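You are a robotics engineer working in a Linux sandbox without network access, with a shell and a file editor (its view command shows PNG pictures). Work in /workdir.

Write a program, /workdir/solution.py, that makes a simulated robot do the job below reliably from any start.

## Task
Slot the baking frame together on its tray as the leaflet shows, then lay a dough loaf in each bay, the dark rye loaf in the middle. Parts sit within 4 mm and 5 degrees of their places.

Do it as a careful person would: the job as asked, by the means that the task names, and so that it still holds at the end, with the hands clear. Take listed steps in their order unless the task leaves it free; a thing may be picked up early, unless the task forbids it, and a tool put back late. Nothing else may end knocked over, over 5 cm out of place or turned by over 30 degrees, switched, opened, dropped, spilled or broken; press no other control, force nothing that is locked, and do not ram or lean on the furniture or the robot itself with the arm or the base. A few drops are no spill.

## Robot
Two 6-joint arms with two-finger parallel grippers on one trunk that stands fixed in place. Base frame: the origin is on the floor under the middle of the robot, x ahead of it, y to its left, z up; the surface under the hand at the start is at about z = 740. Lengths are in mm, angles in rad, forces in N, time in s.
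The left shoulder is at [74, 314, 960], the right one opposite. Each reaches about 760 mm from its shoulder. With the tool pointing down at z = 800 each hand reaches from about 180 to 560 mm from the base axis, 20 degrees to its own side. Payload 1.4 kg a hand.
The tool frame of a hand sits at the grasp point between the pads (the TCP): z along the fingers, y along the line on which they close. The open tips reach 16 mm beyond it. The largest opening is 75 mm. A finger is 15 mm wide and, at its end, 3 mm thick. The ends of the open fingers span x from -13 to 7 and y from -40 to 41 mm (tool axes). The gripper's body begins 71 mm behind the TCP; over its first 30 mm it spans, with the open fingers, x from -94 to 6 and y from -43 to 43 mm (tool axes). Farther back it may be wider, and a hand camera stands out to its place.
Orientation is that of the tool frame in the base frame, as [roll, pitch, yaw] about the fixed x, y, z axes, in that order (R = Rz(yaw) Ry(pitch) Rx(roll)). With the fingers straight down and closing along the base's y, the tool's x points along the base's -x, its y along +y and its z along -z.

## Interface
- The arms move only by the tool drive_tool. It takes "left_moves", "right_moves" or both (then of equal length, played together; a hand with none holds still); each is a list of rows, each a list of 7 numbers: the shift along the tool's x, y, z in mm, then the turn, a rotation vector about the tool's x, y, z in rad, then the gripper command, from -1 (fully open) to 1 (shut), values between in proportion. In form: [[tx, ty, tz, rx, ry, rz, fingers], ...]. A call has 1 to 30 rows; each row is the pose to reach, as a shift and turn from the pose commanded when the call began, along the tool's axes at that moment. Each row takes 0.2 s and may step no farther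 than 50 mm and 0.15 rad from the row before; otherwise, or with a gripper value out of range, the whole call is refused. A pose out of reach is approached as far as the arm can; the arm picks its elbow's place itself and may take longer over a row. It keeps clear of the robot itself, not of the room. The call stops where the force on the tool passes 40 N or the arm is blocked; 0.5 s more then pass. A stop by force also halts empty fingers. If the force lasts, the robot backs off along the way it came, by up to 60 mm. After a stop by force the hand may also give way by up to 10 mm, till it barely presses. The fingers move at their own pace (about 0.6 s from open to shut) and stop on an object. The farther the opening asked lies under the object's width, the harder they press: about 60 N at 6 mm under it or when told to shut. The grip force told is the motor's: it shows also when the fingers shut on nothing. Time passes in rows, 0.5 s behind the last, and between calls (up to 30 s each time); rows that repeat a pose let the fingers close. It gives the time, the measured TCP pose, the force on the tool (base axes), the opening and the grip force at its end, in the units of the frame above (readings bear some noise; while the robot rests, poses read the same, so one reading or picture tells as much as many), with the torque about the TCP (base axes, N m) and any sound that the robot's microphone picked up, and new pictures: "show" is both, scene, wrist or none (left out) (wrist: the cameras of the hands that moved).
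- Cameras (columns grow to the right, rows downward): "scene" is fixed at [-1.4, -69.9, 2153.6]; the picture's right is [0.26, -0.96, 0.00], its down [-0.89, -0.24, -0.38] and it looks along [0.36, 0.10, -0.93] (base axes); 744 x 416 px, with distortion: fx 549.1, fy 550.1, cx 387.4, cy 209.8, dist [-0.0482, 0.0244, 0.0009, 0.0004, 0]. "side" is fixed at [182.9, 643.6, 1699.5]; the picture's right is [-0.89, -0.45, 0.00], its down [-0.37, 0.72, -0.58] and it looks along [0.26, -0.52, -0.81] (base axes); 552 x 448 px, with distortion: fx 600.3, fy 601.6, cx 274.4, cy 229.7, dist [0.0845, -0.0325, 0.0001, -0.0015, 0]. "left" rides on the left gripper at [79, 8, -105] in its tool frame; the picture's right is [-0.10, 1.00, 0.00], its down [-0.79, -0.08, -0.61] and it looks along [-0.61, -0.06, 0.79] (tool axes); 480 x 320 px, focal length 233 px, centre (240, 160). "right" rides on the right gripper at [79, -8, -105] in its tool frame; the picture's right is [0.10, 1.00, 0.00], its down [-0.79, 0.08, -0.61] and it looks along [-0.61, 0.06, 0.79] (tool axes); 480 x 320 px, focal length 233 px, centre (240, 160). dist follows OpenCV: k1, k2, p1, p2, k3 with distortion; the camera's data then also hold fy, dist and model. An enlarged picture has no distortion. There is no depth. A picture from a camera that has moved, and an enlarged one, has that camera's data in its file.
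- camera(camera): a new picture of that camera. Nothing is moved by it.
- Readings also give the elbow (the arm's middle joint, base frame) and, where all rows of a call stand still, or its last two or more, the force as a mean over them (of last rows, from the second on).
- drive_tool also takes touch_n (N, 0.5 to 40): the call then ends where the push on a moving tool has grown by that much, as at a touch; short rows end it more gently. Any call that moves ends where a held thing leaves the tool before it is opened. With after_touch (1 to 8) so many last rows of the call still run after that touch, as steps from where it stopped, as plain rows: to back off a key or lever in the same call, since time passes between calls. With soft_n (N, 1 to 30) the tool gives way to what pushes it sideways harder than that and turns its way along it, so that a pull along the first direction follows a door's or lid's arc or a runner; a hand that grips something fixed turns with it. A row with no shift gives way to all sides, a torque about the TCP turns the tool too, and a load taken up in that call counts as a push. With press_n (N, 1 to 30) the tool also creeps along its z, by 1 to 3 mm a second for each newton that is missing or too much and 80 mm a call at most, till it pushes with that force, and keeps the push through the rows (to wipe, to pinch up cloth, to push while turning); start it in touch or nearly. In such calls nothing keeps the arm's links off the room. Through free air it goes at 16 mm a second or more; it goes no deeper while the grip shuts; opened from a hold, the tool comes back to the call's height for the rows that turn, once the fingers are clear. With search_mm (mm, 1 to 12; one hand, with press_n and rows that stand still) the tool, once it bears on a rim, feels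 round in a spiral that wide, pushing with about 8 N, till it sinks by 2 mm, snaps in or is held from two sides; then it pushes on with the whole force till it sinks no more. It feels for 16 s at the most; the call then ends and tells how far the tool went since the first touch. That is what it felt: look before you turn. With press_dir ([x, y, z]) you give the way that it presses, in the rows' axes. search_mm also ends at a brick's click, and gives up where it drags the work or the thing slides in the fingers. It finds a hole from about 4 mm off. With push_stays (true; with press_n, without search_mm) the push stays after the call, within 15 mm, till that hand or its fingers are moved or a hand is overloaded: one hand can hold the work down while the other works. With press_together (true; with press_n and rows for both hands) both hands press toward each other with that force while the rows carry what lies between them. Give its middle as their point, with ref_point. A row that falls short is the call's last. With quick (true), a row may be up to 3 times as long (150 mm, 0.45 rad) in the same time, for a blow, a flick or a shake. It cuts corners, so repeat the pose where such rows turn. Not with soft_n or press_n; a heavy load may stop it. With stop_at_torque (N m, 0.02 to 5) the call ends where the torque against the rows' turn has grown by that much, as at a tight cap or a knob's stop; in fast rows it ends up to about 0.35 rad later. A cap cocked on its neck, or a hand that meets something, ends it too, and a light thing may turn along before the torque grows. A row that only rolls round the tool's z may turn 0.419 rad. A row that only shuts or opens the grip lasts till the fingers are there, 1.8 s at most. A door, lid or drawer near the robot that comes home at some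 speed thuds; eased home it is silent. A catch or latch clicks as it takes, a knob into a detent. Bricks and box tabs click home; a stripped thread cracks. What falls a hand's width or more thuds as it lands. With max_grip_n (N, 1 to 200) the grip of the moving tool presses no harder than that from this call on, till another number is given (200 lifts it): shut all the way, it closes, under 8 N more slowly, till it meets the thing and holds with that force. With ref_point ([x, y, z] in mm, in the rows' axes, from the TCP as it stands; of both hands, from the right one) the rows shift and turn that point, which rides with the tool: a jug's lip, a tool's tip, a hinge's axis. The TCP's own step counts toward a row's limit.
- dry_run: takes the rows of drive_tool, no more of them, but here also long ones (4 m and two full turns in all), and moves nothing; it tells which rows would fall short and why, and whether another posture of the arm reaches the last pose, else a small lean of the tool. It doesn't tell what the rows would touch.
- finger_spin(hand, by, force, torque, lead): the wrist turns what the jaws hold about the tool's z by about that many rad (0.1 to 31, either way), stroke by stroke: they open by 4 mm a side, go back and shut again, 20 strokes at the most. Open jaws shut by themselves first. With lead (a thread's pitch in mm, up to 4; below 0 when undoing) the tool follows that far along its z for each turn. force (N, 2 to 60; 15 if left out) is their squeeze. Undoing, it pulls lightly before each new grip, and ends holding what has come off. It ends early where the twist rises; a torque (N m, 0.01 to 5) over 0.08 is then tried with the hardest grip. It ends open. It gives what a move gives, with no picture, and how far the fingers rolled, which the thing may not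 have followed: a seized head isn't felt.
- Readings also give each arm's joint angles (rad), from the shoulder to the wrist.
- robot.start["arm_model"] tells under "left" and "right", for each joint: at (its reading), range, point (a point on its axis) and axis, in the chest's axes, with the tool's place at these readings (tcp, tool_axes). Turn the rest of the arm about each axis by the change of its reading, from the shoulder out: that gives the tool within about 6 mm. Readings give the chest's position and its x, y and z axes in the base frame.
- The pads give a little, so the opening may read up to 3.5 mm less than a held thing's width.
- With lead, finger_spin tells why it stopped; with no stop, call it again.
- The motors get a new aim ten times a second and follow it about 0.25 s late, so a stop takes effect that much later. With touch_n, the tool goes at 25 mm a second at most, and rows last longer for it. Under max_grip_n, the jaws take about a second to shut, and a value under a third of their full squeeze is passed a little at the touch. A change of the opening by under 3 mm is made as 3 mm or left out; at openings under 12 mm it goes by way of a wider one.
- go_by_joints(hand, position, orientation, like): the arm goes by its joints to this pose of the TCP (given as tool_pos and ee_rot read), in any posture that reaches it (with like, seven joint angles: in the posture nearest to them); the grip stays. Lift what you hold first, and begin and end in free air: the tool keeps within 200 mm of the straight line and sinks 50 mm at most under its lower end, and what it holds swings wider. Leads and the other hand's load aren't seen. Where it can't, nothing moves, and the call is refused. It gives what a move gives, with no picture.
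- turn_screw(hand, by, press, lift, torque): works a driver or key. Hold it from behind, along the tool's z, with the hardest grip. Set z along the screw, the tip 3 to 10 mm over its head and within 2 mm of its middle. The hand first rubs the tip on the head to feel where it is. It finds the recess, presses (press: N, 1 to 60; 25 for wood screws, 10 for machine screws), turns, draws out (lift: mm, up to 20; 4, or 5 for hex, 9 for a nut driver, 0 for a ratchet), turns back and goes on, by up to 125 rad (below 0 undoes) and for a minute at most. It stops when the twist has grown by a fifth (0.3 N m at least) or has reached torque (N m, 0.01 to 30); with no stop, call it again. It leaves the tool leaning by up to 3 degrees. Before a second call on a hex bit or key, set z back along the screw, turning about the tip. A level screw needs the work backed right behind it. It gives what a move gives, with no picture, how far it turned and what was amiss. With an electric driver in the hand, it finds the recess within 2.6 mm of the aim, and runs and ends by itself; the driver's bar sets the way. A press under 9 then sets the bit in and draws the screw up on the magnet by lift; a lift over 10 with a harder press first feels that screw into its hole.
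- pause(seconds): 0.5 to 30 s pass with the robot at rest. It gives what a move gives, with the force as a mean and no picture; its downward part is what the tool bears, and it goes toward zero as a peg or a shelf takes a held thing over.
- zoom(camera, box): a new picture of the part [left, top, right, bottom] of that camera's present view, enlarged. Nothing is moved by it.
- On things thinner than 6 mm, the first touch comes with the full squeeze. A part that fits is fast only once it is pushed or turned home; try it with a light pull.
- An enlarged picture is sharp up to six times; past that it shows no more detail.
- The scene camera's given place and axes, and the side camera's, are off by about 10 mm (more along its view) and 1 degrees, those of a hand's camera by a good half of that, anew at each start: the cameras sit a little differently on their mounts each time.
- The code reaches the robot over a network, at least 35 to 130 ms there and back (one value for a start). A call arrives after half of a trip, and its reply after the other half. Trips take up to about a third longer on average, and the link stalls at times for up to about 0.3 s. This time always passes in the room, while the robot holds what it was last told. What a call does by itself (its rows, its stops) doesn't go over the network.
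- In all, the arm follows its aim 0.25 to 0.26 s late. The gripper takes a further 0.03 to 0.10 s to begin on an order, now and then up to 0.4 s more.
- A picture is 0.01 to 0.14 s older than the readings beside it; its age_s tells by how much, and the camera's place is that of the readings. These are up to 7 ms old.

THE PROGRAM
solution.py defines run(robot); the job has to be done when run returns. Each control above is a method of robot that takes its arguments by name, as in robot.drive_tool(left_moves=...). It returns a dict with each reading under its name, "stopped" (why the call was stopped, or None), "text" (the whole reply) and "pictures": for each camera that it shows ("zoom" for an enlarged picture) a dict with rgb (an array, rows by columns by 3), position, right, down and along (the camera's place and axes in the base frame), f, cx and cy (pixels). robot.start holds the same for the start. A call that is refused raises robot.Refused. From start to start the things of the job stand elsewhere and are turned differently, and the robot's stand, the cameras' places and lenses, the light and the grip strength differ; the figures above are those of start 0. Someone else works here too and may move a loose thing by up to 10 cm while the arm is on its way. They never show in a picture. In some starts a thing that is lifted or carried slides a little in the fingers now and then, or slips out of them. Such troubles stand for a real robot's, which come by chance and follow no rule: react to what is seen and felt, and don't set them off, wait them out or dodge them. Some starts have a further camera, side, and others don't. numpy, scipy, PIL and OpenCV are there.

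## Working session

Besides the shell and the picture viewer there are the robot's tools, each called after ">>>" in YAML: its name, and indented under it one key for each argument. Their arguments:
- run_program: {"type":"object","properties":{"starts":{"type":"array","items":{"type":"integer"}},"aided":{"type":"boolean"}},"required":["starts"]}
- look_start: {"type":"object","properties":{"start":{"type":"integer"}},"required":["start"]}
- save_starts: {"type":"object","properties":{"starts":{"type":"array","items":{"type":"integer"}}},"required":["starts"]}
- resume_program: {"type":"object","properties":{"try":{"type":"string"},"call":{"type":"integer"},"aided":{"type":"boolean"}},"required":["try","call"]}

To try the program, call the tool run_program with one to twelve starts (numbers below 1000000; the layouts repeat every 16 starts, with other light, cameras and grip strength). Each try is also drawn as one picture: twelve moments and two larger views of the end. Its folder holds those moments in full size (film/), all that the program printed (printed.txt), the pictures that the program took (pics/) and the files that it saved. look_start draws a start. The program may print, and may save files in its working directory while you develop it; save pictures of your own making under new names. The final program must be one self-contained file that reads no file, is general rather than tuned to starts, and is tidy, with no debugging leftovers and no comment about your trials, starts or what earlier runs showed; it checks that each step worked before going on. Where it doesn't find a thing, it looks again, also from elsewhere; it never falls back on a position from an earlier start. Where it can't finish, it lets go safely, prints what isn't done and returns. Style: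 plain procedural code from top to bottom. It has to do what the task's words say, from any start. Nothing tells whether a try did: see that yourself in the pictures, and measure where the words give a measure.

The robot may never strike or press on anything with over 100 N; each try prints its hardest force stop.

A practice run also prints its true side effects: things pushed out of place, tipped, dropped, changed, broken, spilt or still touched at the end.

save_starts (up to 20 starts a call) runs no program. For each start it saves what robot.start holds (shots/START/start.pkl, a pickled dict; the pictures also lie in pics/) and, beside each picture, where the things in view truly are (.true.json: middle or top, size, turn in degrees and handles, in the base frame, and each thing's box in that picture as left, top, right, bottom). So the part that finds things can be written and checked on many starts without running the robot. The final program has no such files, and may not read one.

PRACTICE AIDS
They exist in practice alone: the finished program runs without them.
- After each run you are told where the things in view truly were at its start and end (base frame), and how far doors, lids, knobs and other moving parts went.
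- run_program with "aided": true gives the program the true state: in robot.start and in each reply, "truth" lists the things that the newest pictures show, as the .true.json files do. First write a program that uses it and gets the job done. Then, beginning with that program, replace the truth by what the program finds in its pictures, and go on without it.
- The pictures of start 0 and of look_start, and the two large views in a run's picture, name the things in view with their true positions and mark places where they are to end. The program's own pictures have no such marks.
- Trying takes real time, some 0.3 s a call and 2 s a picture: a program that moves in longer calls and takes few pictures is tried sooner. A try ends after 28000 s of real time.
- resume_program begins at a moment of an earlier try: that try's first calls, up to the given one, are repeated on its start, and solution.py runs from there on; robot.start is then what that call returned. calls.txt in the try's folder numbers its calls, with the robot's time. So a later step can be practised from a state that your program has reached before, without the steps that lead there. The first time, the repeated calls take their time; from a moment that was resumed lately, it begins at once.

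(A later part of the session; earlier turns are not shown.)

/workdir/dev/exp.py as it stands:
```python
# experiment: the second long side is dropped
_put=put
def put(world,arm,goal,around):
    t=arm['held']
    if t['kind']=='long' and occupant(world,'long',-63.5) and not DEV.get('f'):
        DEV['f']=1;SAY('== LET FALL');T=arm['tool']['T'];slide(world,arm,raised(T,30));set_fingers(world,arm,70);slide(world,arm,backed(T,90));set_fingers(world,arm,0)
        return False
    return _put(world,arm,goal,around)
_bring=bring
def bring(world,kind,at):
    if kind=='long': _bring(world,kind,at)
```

```bash
cd /workdir && wc -l dev/p*.py dev/dbg.py && cat dev/build.sh
```

```text
   219 dev/p1.py
   248 dev/p2.py
   181 dev/p3.py
   257 dev/p4.py
   476 dev/p5.py
   253 dev/p6.py
   649 dev/p7.py
    12 dev/pc.py
    60 dev/dbg.py
  2355 total
cd /workdir; if [ "$1" = final ]; then cat dev/p[0-9].py | grep -v '#DEV' > solution.py; else cat dev/p[0-9].py dev/dbg.py > solution.py; fi; [ "$1" = exp ] && cat dev/exp.py >> solution.py; python -c "import solution" && wc -l solution.py
```

```bash
cd /workdir && cat dev/p7.py
```

```text
# ---------------------------------------------------------------- taking and putting

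LOAF_PATS = (49.0, LOAF_RELEASE) * 3  # they stop a loaf rocking and keep it midway between the fingers
LOAF_PINCH = 46.5
LOAF_LOOSE = 47.0  # fingers that stop wider than this have not got a proper hold
BOARD_RELEASE = THICK + 16
PRESS_DEPTH = 30.0  # the soft arm presses with a few newtons when it aims this far into what it touches
FLAT = np.array([1, 1, 0, 0, 0, 1])

# The heights at which a part is checked on its way down, how near it should be there, and how much height counts.
STAGES = {"long": ((22, 2.5, 0.3), (3.5, 1.3, 0.4)),
          "cross": ((HEIGHT + 6, 1.8, 0.3), (SLOT_DEPTH + 6, 1.3, 0.3)),
          "white": ((40, 2.0, 0.3), (0, 1.4, 0.6)),
          "rye": ((40, 2.0, 0.3), (0, 1.4, 0.6))}


def aligned(T, other):
    """T or its half turn, whichever points more like the other pose; the parts look the same either way round."""
    return T @ HALF_TURN if T[:3, 0] @ other[:3, 0] < 0 else T


def offset(thing, goal):
    return step_between(goal, aligned(placed(thing), goal))


def let_go(world, arm, opening):
    thing, arm["held"] = arm["held"], None
    thing.update(T=placed(thing), parent=None, shape=SHAPES[thing["kind"]])
    set_fingers(world, arm, opening)


def withdraw(world, arm):
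    if apply(arm["tool"]["T"], key_points(arm))[:, 2].min() < work_top(world) + 10:
        slide(world, arm, backed(arm["tool"]["T"], 40), 7, free=False)
    rise(world, arm)


def keeps_hold(world, arm):
    """Tells whether the thing is still between the fingers; if not, it is no longer known where it is."""
    thing = arm["held"]
    if thing and not 0.55 < arm["width"] / thing["shape"]["size"][abs(thing["T"][1, :3]).argmax()] < 1.3:
        SAY("DROPPED width %.1f" % arm["width"])  #DEV
        world["things"] = others_than(world, thing)
        let_go(world, arm, min(OPEN, arm["width"] + 12))
        withdraw(world, arm)
    return arm["held"] is not None


def take(world, plan):
    """Shuts the fingers on the thing. Tells whether it was where it should be and is now between them."""
    arm, thing = plan["arm"], plan["thing"]

    def aim(height, points=plan["points"], gap=1):
        pose = stance(thing) @ plan["take"]
        points = apply(pose, points)
        return backed(pose, max(height, (floor_at(world, points) + gap - points[:, 2]).max()))

    if not travel(world, arm, aim(60), plan["opening"]):
        return False
    look(world, arm, [thing], [thing])
    if not is_seen(thing) or pose_costs(world, arm, thing, aim(2)[None], plan["points"], 0.02)[0] == np.inf:
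        return False
    for height in (corners(thing)[:, 2].max() + 7 - apply(aim(0), plan["points"])[:, 2].min(), 0):
        slide(world, arm, aim(height), 8, height > 0)
        look(world, arm)
        if not is_seen(thing, 0.45 if height else 0.3):
            return False
        settle(world, arm, aim(height), 1.6, 0.3 if height else 0.8, 4, height > 0)
        if not height: SAY("grip miss %.1f" % miss(arm, aim(0), 1))  #DEV
        if miss(arm, aim(height), 0.3 if height else 1) > 8:
            return False
    if is_loaf(thing) and abs(plan["take"][2, 1]) > 0.35:  # leaning fingers get deep enough only when nearly shut
        set_fingers(world, arm, 50.0, max_grip_n=LOAF_SQUEEZE)
        slide(world, arm, aim(0, gripper_points(50), -2), 3, free=False)
        SAY("tucked " + fs(step_between(aim(0), arm["tool"]["T"])))  #DEV
    set_fingers(world, arm, 0, max_grip_n=float(plan.get("squeeze", 200)))
    if is_loaf(thing) and arm["width"] > LOAF_LOOSE:
        SAY("regrip w%.1f" % arm["width"])  #DEV
        set_fingers(world, arm, LOAF_RELEASE)
        set_fingers(world, arm, 0)
    slip = step_between(arm["tool"]["T"], aim(0)) * (1, 0, 1, 0, 1, 0)
    thing.update(T=nudge(np.eye(4), slip) @ inverse(plan["held"]), parent=arm["tool"], level=False)
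    if is_loaf(thing):
        shape, squash = thing["shape"], (1, (arm["width"] + 0.8) / LOAF_SIZE[1], 1)
        thing["shape"] = dict(shape, hull=shape["hull"] * squash, blocks=shape["blocks"] * squash)
    arm["held"] = thing
    DEV["held"] = inverse(plan["held"])  #DEV
    return keeps_hold(world, arm)


def ease_out(world, arm):
    """Begins to lift a board away from any neighbour that stands so close that it could be toppled."""
    board = arm["held"]
    outline = apply(placed(board), box(np.linspace(-0.5, 0.5, 30) * LENGTH[board["kind"]], (0,), (5, HEIGHT - 5)))
    shifts = np.outer((0, -6, 6, -12, 12, -18, 18), unit(placed(board)[:3, 1] * (1, 1, 0)))
    gaps = [distance_to(t, outline + shifts[:, None]).min(1) for t in others_than(world, board) if t["kind"] in LENGTH]
    shift = shifts[np.min(gaps + [np.full(len(shifts), 22)], 0).argmax()]
    if shift.any() and not is_over_tray(world, board):
        SAY("ease out %s" % shift)  #DEV
        slide(world, arm, frame(shift + 20 * UP) @ arm["tool"]["T"], 6, free=False)


def watch(world, arm, around, widely=False):
    """Looks at the held thing and those around its goal, and follows what has slid. Tells whether all are there."""
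    if not keeps_hold(world, arm):
        return False
    views = look(world, arm, [arm["held"]] + around, [arm["held"]] * widely)
    for thing in [t for t in [arm["held"]] + around if t["found"] < (0.45 if is_loaf(t) else 0.62) * t["shown"]]:
        before = dict(thing)
        follow_thing(world, views, thing, 6 if thing["parent"] else 3)
        SAY("stray %s %d/%d -> %d/%d %s" % (thing["kind"], before["found"], before["shown"], thing["found"], thing["shown"], fs(step_between(before["T"], thing["T"]))))  #DEV
        if thing["found"] < max(before["found"] + 0.1 * before["shown"], 0.4 * thing["shown"]):
            thing.update(before)
    return all(is_seen(t) for t in around if t["kind"] != "cross" and t["shown"] > 60)


def guide(world, arm, aim, around, within, upward):
    """Brings the loaded tool to the pose that aim() tells, by trimming and looking. Tells whether it got near."""
    for _ in range(3):
        if not keeps_hold(world, arm) or (arm["tool"]["T"] - aim())[2, 3] > 9:
            return False
        if not (settle(world, arm, aim(), 0.55 * within, upward) and watch(world, arm, around)):
            return False
        SAY("z%d miss %.1f %s" % (placed(arm["held"])[2, 3], miss(arm, aim()), fs(step_between(aim() @ arm["held"]["T"], placed(arm["held"])))))  #DEV
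        if miss(arm, aim()) < within:
            break
    return miss(arm, aim()) < within + 2


def put(world, arm, goal, around):
    """Carries the held thing to the pose that goal() tells and lowers it there. Tells whether it got there.

    With no things around it, the goal is a spot on the bare table.
    """
    thing = arm["held"]

    def aim(height):
        pose = goal() @ inverse(thing["T"])
        if is_loaf(thing) and around:
            height += max(4, FRAME_TOP - apply(pose, FINGER_WAIST)[2])
        return raised(pose, max(height, goal()[2, 3] + 4 - apply(pose, gripper_points(arm["width"]))[:, 2].min()))

    if not (travel(world, arm, aim(0)) and watch(world, arm, around, True)):
        return False
    SAY("in hand " + fs(step_between(DEV["held"], thing["T"])) + " w%.1f" % arm["width"])  #DEV
    if pose_costs(world, arm, thing, aim(4)[None], gripper_points(20), 0.02)[0] == np.inf:
        return False
    if not around:
        return slide(world, arm, aim(25), 8) and watch(world, arm, []) and slide(world, arm, aim(3), 4, free=False)
    for height, within, upward in STAGES[thing["kind"]]:
        if not (slide(world, arm, aim(height), 6) and guide(world, arm, lambda: aim(height), around, within, upward)):
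            return False
    if thing["kind"] == "cross":
        if not dip(world, arm, aim(SLOT_DEPTH - 11)):
            return False
        SAY("dipped " + fs(step_between(raised(goal(), SLOT_DEPTH - 11), placed(thing))))  #DEV
        if not (slide(world, arm, aim(-2), 4, free=False) and watch(world, arm, around)):
            return False
        SAY("seated " + fs(step_between(goal(), placed(thing))))  #DEV
        return corners(thing)[::2, 2].max() - goal()[2, 3] < 12
    return True


def release(world, arm, floor, around):
    """Lets go of the held thing just over its floor and draws back. Tells whether it is seen to rest there."""
    thing = arm["held"]
    let_go(world, arm, (LOAF_RELEASE if around else 64) if is_loaf(thing) else BOARD_RELEASE)
    if is_loaf(thing) and around:
        set_fingers(world, arm, *LOAF_PATS)
    thing["T"] = upright(*middle(thing)[:2], floor, yaw_of(thing["T"]))
    withdraw(world, arm)
    look(world, arm, [thing] + around, [thing])
    return is_seen(thing)


def set_down(world, arm):
    """Lowers what the hand holds till it rests on something, and lets go."""
    down, points = -arm["tool"]["T"][2, :3], corners(arm["held"])
    depths = np.arange(0, max(1, (points[:, 2] - floor_at(world, points)).min()), 5)[:30]
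    drive(world, arm, [[*(depth * down).tolist(), 0, 0, 0, 1] for depth in depths], touch_n=15)
    arm.update(command=arm["angles"], anchored=False)
    arm["held"]["doubtful"] = True
    let_go(world, arm, min(OPEN, arm["width"] + 14))
    withdraw(world, arm)


def set_aside(world, arm, homes=()):
    """Puts what the hand holds back where it came from, or on another free spot that it can reach."""
    thing = arm["held"]
    spots = [spot @ end for spot in [*homes, *free_spots(world, thing)] for end in (np.eye(4), HALF_TURN)]
    if spots:
        costs = pose_costs(world, arm, thing, spots @ inverse(thing["T"]), gripper_points(arm["width"] + 16), 0.05)
        costs += [swing_cost(thing, placed(thing), spot) + np.linalg.norm(spot[:3, 3] - middle(thing)) / 200 for spot in spots]
        costs[2 * len(homes):] += 2
        spot = spots[costs.argmin()]
        SAY("set aside %.1f %s" % (costs.min(), fmt(spot)))  #DEV
        if put(world, arm, lambda: spot, []):
            release(world, arm, spot[2, 3], [])
    if keeps_hold(world, arm):
        set_down(world, arm)


def carry(world, plan, goal, around):
    """Takes a thing to its goal and lets go. If that fails, it ends on the table and all is looked over again."""
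    arm, thing = plan["arm"], plan["thing"]
    grip = stance(thing) @ plan["take"]
    make_way(world, arm)
    if take(world, plan):
        home = upright(*placed(thing)[:3, 3], yaw_of(placed(thing)))
        if not is_loaf(thing):
            ease_out(world, arm)
        for _ in range(3):
            if put(world, arm, lambda: goal() @ plan["end"], around) and release(world, arm, goal()[2, 3], around):
                SAY("left at " + fs(offset(thing, goal())))  #DEV
                return
            if not keeps_hold(world, arm):
                break
            SAY("PUT FAILED")  #DEV
            rise(world, arm)
            follow_work(world, arm)
        doubt_things(world)
        if keeps_hold(world, arm):
            set_aside(world, arm, [home])
    doubt_things(world)
    arm["failed"].append(grip)
    withdraw(world, arm)
    SAY("SEARCH")  #DEV
    search(world, ("tray", thing["kind"]))


def stand_up(world, plan):
    """One hand holds a fallen board up; the other takes it over and sets it down on its edge."""
    board, giver, taker = plan["thing"], plan["arm"], plan["taker"]
    grip = board["T"] @ plan["take"]
    make_way(world, giver)
    if take(world, plan) and travel(world, giver, plan["pose"] @ inverse(board["T"])) and watch(world, giver, [], True):
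        costs = takeover_costs(world, taker, board, [placed(board)], [inverse(board["T"])], 0.1).ravel()
        giver["held"] = dict(board)
        board.update(T=placed(board), parent=None)
        SAY("takeover %.1f" % costs.min())  #DEV
        if costs.min() < np.inf and take(world, dict(pick(grips_for(board, True), costs.argmin()), arm=taker, thing=board)):
            let_go(world, giver, OPEN)
            slide(world, giver, backed(giver["tool"]["T"], 60), free=False)
            make_way(world, taker)
            if keeps_hold(world, taker):
                set_aside(world, taker)
        else:
            withdraw(world, taker)
            make_way(world, giver)
            world["things"] = others_than(world, board)
    if keeps_hold(world, giver):
        world["things"] = others_than(world, board)
        travel(world, giver, grip)
        set_down(world, giver)
    giver["failed"].append(grip)
    withdraw(world, giver)
    SAY("SEARCH")  #DEV
    search(world, ("tray", board["kind"]))


def pull_nearer(world, plan):
    """Presses the fingertips on a fallen board and slides it over the table."""
    arm, pose = plan["arm"], plan["pose"]
    make_way(world, arm)
    if travel(world, arm, backed(pose, 60), 1.0):
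        look(world, arm)
        if slide(world, arm, raised(pose, 12), 8):
            path = [raised(pose, -depth) for depth in np.linspace(-8, PRESS_DEPTH, 8)]
            path += [frame(share * plan["pull"]) @ path[-1] for share in eased(np.linalg.norm(plan["pull"]), 6)]
            follow(world, arm, [nearest_angles(arm, T)[0] for T in path], free=False)
            SAY("pulled " + fmt(arm["tool"]["T"]) + " from " + fmt(pose))  #DEV
    rise(world, arm)
    look_again(world, plan["thing"])


def turn_over(world, plan):
    """Lifts an overturned loaf by one end, so that it hangs, and trails it down onto its flat side."""
    loaf, arm, spot = plan["thing"], plan["arm"], plan["spot"]
    grip, pose = stance(loaf) @ plan["take"], raised(spot, 4) @ plan["end"] @ plan["held"]
    ahead = (apply(pose, 12 * UP) - spot[:3, 3]) * (1, 1, 0)
    height = 36 + np.linalg.norm(ahead)
    arc = [frame(100 * (share - 1) * unit(ahead) + height * (1 - share ** 2) * UP) @ pose for share in eased(130, 7)]
    make_way(world, arm)
    if take(world, plan):
        loaf["T"] = frame((0, 0, 32), turn((0, np.pi / 2, 0))) @ frame(-UP * LOAF_SIZE[2] / 2)
        if travel(world, arm, arc[0]) and slide(world, arm, arc[0], 6):
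            follow(world, arm, [nearest_angles(arm, T)[0] for T in arc], free=False)
            loaf["T"] = inverse(plan["held"])
    if keeps_hold(world, arm):
        set_down(world, arm)
    arm["failed"].append(grip)
    withdraw(world, arm)
    look_again(world, loaf)


def drag(world, board, goal, around):
    """Shifts the assembled frame on the tray by one of its cross boards."""
    plan = plan_move(world, board, board["T"], goal, snug=True)
    SAY("== drag " + desc(plan) + fs(offset(board, goal)))  #DEV
    if plan["cost"] == np.inf:
        return
    arm = plan["arm"]

    def aim():
        return raised(aligned(goal, placed(board)), 2) @ inverse(board["T"])

    make_way(world, arm)
    if take(world, plan) and slide(world, arm, aim(), 3, free=False):
        guide(world, arm, aim, around, 1.2, 0.45)
    if keeps_hold(world, arm):
        let_go(world, arm, THICK + 12)
    withdraw(world, arm)
    look(world, arm, around, [board] + [t for t in around if t["kind"] != "tray"])


def reach_into_bay(goal, R, point):
    """The tool, turned by R, with its tips as near the point as the bay's boards allow, and its widest opening there."""
< truncated lines 320-327 >
...hift * goal[:3, 0]) @ pose, LOAF_RELEASE + min(12, 0.4 * (apply(pose, FINGER_WAIST)[2] - FRAME_TOP))


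def sideways(step):
    """How far a loaf that is off its place by this step stands out toward a side of its bay."""
    return abs(step[1]) + 25 * abs(step[5])


def nudge_loaf(world, loaf, goal):
    """Reaches into the bay on both sides of a loaf, pinches it lightly and slides it to the bay's middle.

    A loaf that is propped on the frame is taken by its upper half. One that lies to a side is first pinched
    straight at several places, beginning at the end beside which the fingers find most room.
    """
    grips = grips_for(loaf, True)
    ways = ways_to_take(world, loaf, raised(goal, 40), dict(grips, cost=25 * (grips["take"][:, 2, 0] + 0.15) ** 2))
    plan, step = plan_move(world, loaf, goal, raised(goal, LOAF_FALL), True, ways), offset(loaf, goal)
    SAY("== nudge " + desc(plan) + fs(step))  #DEV
    if plan["cost"] == np.inf:
        return
    arm, R = plan["arm"], (goal @ plan["end"] @ plan["held"])[:3, :3]
    lying = aligned(stance(loaf), goal)

    def station(along):
        return reach_into_bay(goal, R, apply(lying, (along, 0, LOAF_TIPS)))

    def on_loaf(pose):
        return apply(inverse(lying) @ pose, (-1, 0, 16))

    flat = loaf["level"] or loaf["overturned"]
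    if not flat:
        places = [20 * np.sign(lying[2, 0])]
    elif sideways(step) > 3:
        ends = {end: on_loaf(station(38 * end)[0]) for end in (-1, 1)}
        end = min(ends, key=lambda e: abs(ends[e][1]) + width_share(ends[e][0]) * LOAF_SIZE[1] / 2)
        places = [38 * end, 22 * end, -22 * end, 0]
    else:
        places = [0]
    start, opening = station(places[0])
    make_way(world, arm)
    if not travel(world, arm, raised(start, 40), opening):
        return
    look(world, arm)
    slide(world, arm, raised(start, 40), 5)
    settle(world, arm, raised(start, 40), 1.0, 0.6, 4)
    for along in places:
        pose = station(along)[0]
        if along != places[0]:
            slide(world, arm, raised(arm["tool"]["T"], 9), 5, free=False)
            slide(world, arm, raised(pose, 9), 5, free=False)
        slide(world, arm, pose, 5, free=False)
        look(world, arm)
        settle(world, arm, pose, 1.0, 0.6, 4, free=False)
        SAY("nudge miss " + fs(step_between(pose, arm["tool"]["T"])))  #DEV
        if miss(arm, pose, 1) > 6:
            break
        pinch = LOAF_PINCH * width_share(on_loaf(pose)[0]) * flat
        set_fingers(world, arm, *LOAF_PATS[:4 * flat], pinch, max_grip_n=LOAF_SQUEEZE)
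        if along == places[-1]:
            ahead = (arm["tool"]["T"] - pose)[:3, 3] @ goal[:3, 0] + on_loaf(pose)[0]
            pose = reach_into_bay(goal, R, apply(goal, (ahead, 0, LOAF_TIPS)))[0]
            if miss(arm, pose, 1) > 6:
                slide(world, arm, pose, 3, free=False)
            settle(world, arm, pose, 0.8, 0.5, 4, free=False)
            SAY("nudged " + fs(step_between(pose, arm["tool"]["T"])) + " w%.1f" % arm["width"])  #DEV
        set_fingers(world, arm, LOAF_RELEASE)
        set_fingers(world, arm, *LOAF_PATS)
    withdraw(world, arm)


def follow_work(world, arm):
    """Finds the tray again if it has been moved, and takes what stands on it along."""
    tray = of_kind(world, "tray")[0]
    if not is_seen(tray):
        views = fixed_views(world, QUARTERS[0])
        found = detect(views, "tray", [arm["held"]])
        if found:
            shift = aligned(found["T"], tray["T"]) @ inverse(tray["T"])
            for thing in [t for t in others_than(world, arm["held"]) if distance_to(tray, t["T"][:3, 3]) < 5]:
                thing["T"] = shift @ thing["T"]
                follow_thing(world, views, thing, 3)


# ---------------------------------------------------------------- the job

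FRAME = [("long", y) for y in SLOTS["cross"]] + [("cross", x) for x in SLOTS["long"]]
BAYS = [("white", 88.0), ("rye", 0.0), ("white", -88.0)]
PLACES = FRAME + BAYS
MOST_TRIES = 16
MOST_RIGHTINGS = 10
NAMES = {"long": "long side", "cross": "cross board", "white": "white loaf", "rye": "rye loaf"}


def place_on_tray(world, kind, at):
    """Where the leaflet has the part: at tells how far from the middle of the tray."""
    T = of_kind(world, "tray")[0]["T"]
    tray = upright(*T[:2, 3], TABLE + TRAY_FLOOR, yaw_of(T) % np.pi)
    return tray @ (upright(0, at, 0, 0) if kind == "long" else upright(at, 0, 0, np.pi / 2))


def lies_at(world, thing, kind, at):
    step = offset(thing, place_on_tray(world, kind, at))
    turned = np.linalg.norm(step[5 if is_loaf(thing) else 3:])
    return not thing["parent"] and np.hypot(step[0] / 1.5, step[1]) < 25 and turned < 0.6


def occupant(world, kind, at):
    return next((thing for thing in of_kind(world, kind) if lies_at(world, thing, kind, at)), None)


def misplacement(world, kind, at):
    """The step from the part's place on the tray to the part."""
    thing = occupant(world, kind, at)
    return offset(thing, place_on_tray(world, kind, at)) if thing and thing["level"] else np.full(6, np.inf)


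def is_within(step, share=1.0):
    """Whether a misplacement is within that share of what the task allows."""
    return np.hypot(*step[:2]) <= 4 * share and abs(step[5]) <= 5 * DEG * share


def goal_for(world, kind, at):
    """The part's place, adapted to the long sides that stand already."""
    goal = place_on_tray(world, kind, at)
    sides = [(y, occupant(world, "long", y)) for y in SLOTS["cross"] if kind != "long" or y != at]
    sides = [nudge(place_on_tray(world, "long", y), offset(t, place_on_tray(world, "long", y))) for y, t in sides if t]
    if kind == "long":
        return nudge(goal, 0.6 * step_between(goal, sides[0] @ upright(0, 2 * at, 0, 0)) * FLAT) if sides else goal
    if len(sides) < 2:
        return goal
    a, b = (apply(T, (at, 0, 0)) for T in sides)
    adapted = upright(*(a + b)[:2] / 2, goal[2, 3], np.arctan2(*(b - a)[[1, 0]]))
    return adapted @ frame((np.clip(step_between(adapted, goal)[0], -3, 3) * (kind in LOAVES), 0, 0))


def crosses_in(world):
    return sum(occupant(world, "cross", x) is not None for x in SLOTS["long"])


def is_seated(world, kind, at, slack):
    """Whether the part sits well enough to go on; slack widens the limit for a long side that can still swing."""
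    thing = occupant(world, kind, at)
    if not thing or not thing["level"]:
        return False
    if kind != "long" or crosses_in(world) > 1:
        return True
    step = offset(thing, goal_for(world, kind, at))
    return max(abs(step[0]), abs(step[1]) + SLOTS["long"][-1] * abs(step[5])) < slack * (4.5 if crosses_in(world) else 1.7)


def right_boards(world):
    """Makes one move toward standing a fallen board up. Tells whether it made one."""
    for board in [t for t in of_kind(world, *LENGTH) if abs(t["T"][2, 2]) < 0.55]:
        if (plan := plan_handover(world, board))["cost"] < np.inf:
            SAY("== stand up %s %s %s" % (board["kind"], desc(plan), fmt(plan["pose"])))  #DEV
            stand_up(world, plan)
            return True
        if (plan := plan_pull(world, board))["cost"] < np.inf:
            SAY("== pull %s %.1f %s" % (plan["arm"]["hand"], plan["cost"], plan["pull"]))  #DEV
            pull_nearer(world, plan)
            return True
    return False


def right_loaves(world):
    """Makes one move toward righting a loaf that fell on its back or into a wrong bay. Tells whether it made one."""
    for loaf in of_kind(world, *LOAVES):
        bay = next((bay for bay in BAYS if lies_at(world, loaf, *bay) and middle(loaf)[2] < FRAME_TOP - 15), None)
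        if world["rightings"] >= MOST_RIGHTINGS or not (loaf["overturned"] or (bay and bay[0] != loaf["kind"])):
            continue
        if bay and sideways(offset(loaf, goal_for(world, *bay))) > 3:
            nudge_loaf(world, loaf, goal_for(world, *bay))
            look_again(world, loaf)
        elif not bay and (plan := plan_aside(world, loaf, END_GRIPS, 35))["cost"] < 25:
            SAY("== turn over %s %s" % (desc(plan), fmt(plan["spot"])))  #DEV
            turn_over(world, plan)
        elif (plan := plan_aside(world, loaf, bay_grips(loaf) if bay else GRIPS[loaf["kind"]], 6))["cost"] < np.inf:
            SAY("== aside %s %s" % (desc(plan), fmt(plan["spot"])))  #DEV
            carry(world, plan, lambda: plan["spot"], [])
            look_again(world, loaf)
        else:
            continue
        world["rightings"] += 1
        return True
    return False


def bring(world, kind, at):
    """Makes one move toward filling a place."""
    if lacking(world, (kind,)):
        search(world, ("tray", kind))
        if not of_kind(world, "tray") or is_seated(world, kind, at, 1):
            return
    if right_boards(world) or (kind in LOAVES and right_loaves(world)):
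        return
    there, goal = occupant(world, kind, at), goal_for(world, kind, at)
    if there and kind == "long" and crosses_in(world):
        drag(world, there, goal, of_kind(world, "tray"))
        return
    if there and is_loaf(there) and middle(there)[2] < FRAME_TOP:
        nudge_loaf(world, there, goal)
        look_again(world, there)
        return
    used = [occupant(world, *place) for place in PLACES if place != (kind, at)]
    things = [t for t in others_than(world, *used) if t["kind"] == kind and stance(t)[2, 2] >= 0.55]
    things = [there] if there else [t for t in things if is_over_tray(world, t)] or things
    if not things:
        return
    goal = raised(goal, LOAF_FALL * (kind in LOAVES))
    plan = plan_direct(world, things, goal, kind in LOAVES)
    SAY("== %s %s %s" % (kind, at, desc(plan)))  #DEV
    if plan["cost"] > 18:
        make_way(world, None)
        find_plank(world, overview(world))
        for thing in things:
            peek(world, handiest_arm(world, thing), middle(thing), 0, [thing])
        plan, detour = (planner(world, things, goal, kind in LOAVES) for planner in (plan_direct, plan_detour))
        SAY("== detour %s %s" % (desc(detour), fmt(detour.get("spot", goal))))  #DEV
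        if detour["cost"] + 8 < plan["cost"]:
            carry(world, detour, lambda: detour["spot"], [])
            return
    if plan["cost"] < np.inf:
        around = of_kind(world, "tray") + [t for t in used if t and not is_loaf(t)]
        carry(world, plan, lambda: goal_for(world, kind, at), around)


def centre_frame(world):
    """Drags the assembled frame toward the middle of the tray, if it stands off that. Tells whether it did."""
    steps = {place: misplacement(world, *place) for place in FRAME}
    if world["drags"] >= 4 or all(is_within(step, 0.65 + 0.08 * world["drags"]) for step in steps.values()):
        return False
    world["drags"] += 1
    worst = max((FRAME[2], FRAME[-1]), key=lambda p: np.hypot(*steps[p][:2]) + SLOTS["cross"][1] * abs(steps[p][5]))
    around = of_kind(world, "tray") + [occupant(world, *place) for place in FRAME if place != worst]
    drag(world, occupant(world, *worst), place_on_tray(world, *worst), around)
    return True


def touch_up(world):
    """Pats the loaves that lie too far off their places and off the middle of their bays. Tells whether there were any."""
    crooked = [bay for bay in BAYS if occupant(world, *bay) and not is_within(misplacement(world, *bay), 0.72)
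               and not is_within(offset(occupant(world, *bay), goal_for(world, *bay)), 0.3)]
    for place in crooked:
        nudge_loaf(world, occupant(world, *place), goal_for(world, *place))
    return bool(crooked)


def inspect(world):
    """Looks the work over closely with all cameras."""
    search(world, ("tray",))
    for tray in of_kind(world, "tray"):
        SAY("before  " + " ".join("%s(%.1f %.1f %.1f)" % (p[0][0], *(misplacement(world, *p)[[0, 1, 5]] / (1, 1, DEG))) for p in PLACES))  #DEV
        views = [peek(world, arm, middle(tray), 0, [tray]) for arm in world["arms"]]
        make_way(world, None)
        refresh(world, views + fixed_views(world, surroundings([tray])))
        SAY("inspect " + " ".join("%s(%.1f %.1f %.1f)" % (p[0][0], *(misplacement(world, *p)[[0, 1, 5]] / (1, 1, DEG))) for p in PLACES))  #DEV


def assemble(world):
    """Fills the places in their order, and goes back to any whose part doesn't sit well."""
    tries = dict.fromkeys(PLACES + [None], 0)
    inspected = False
    while of_kind(world, "tray"):
        places = FRAME + sorted((bay for bay in BAYS if tries[bay] < MOST_TRIES), key=lambda bay: tries[bay] // 4)
        place = next((p for p in places if not is_seated(world, *p, 1 + 0.1 * min(8, tries[p]))), None)
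        if place is None and not inspected:
            inspect(world)
            inspected = True
            continue
        tries[place] += 1
        if tries[place] > (MOST_TRIES if place else MOST_TRIES / 2):
            return
        inspected = False
        if place in FRAME:
            bring(world, *place)
        elif centre_frame(world):
            inspect(world)
        elif place:
            bring(world, *place)
        elif not touch_up(world):
            return


def report(world):
    if not of_kind(world, "tray"):
        print("Not done: the tray was not found.")
        return
    steps = [(kind, at, misplacement(world, kind, at)) for kind, at in PLACES]
    SAY("FINAL " + " ".join("%s(%.1f %.1f %.1f)" % (k[0], s[0], s[1], s[5] / DEG) for k, _, s in steps))  #DEV
    undone = ["the %s %+.0f mm from the tray's middle" % (NAMES[kind], at)
              for kind, at, step in steps if not is_within(step)]
    print("Not in place: " + "; ".join(undone) + "." if undone else "The frame is together and the loaves are in their bays.")


def run(robot):
    start = robot.start
    world = dict(robot=robot, arms=[make_arm(start, hand) for hand in SIDE], things=[], planks=[], cameras=[],
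                 drags=0, rightings=0, begun=False)
    for name in ("scene", "side"):
        if name in start["pictures"]:
            picture = start["pictures"][name]
            camera = node(camera_pose(picture), spread((8, 8, 15), 0.7), name=name, gains=colour_cast([picture]))
            camera["whole"] = make_view(picture, camera)
            world["cameras"].append(camera)
    DEV["w"] = world  #DEV
    try:
        make_way(world, None)
        calibrate_fixed(world)
        for arm in world["arms"]:
            calibrate_arm(world, arm)
        if lacking(world, ("tray", "long", "cross")):
            search(world, ("tray", "long", "cross"))
        if of_kind(world, "tray"):
            world["ground"] = Delaunay(surroundings(of_kind(world, "tray", "long", "cross") + world["planks"], 20)[:, :2])
            world["begun"] = True
            assemble(world)
    except robot.Refused as refusal:
        print("The robot refused a call:", refusal)
        for arm in world["arms"]:
            if arm["held"]:
                set_down(world, arm)
    make_way(world, None)
    report(world)
```

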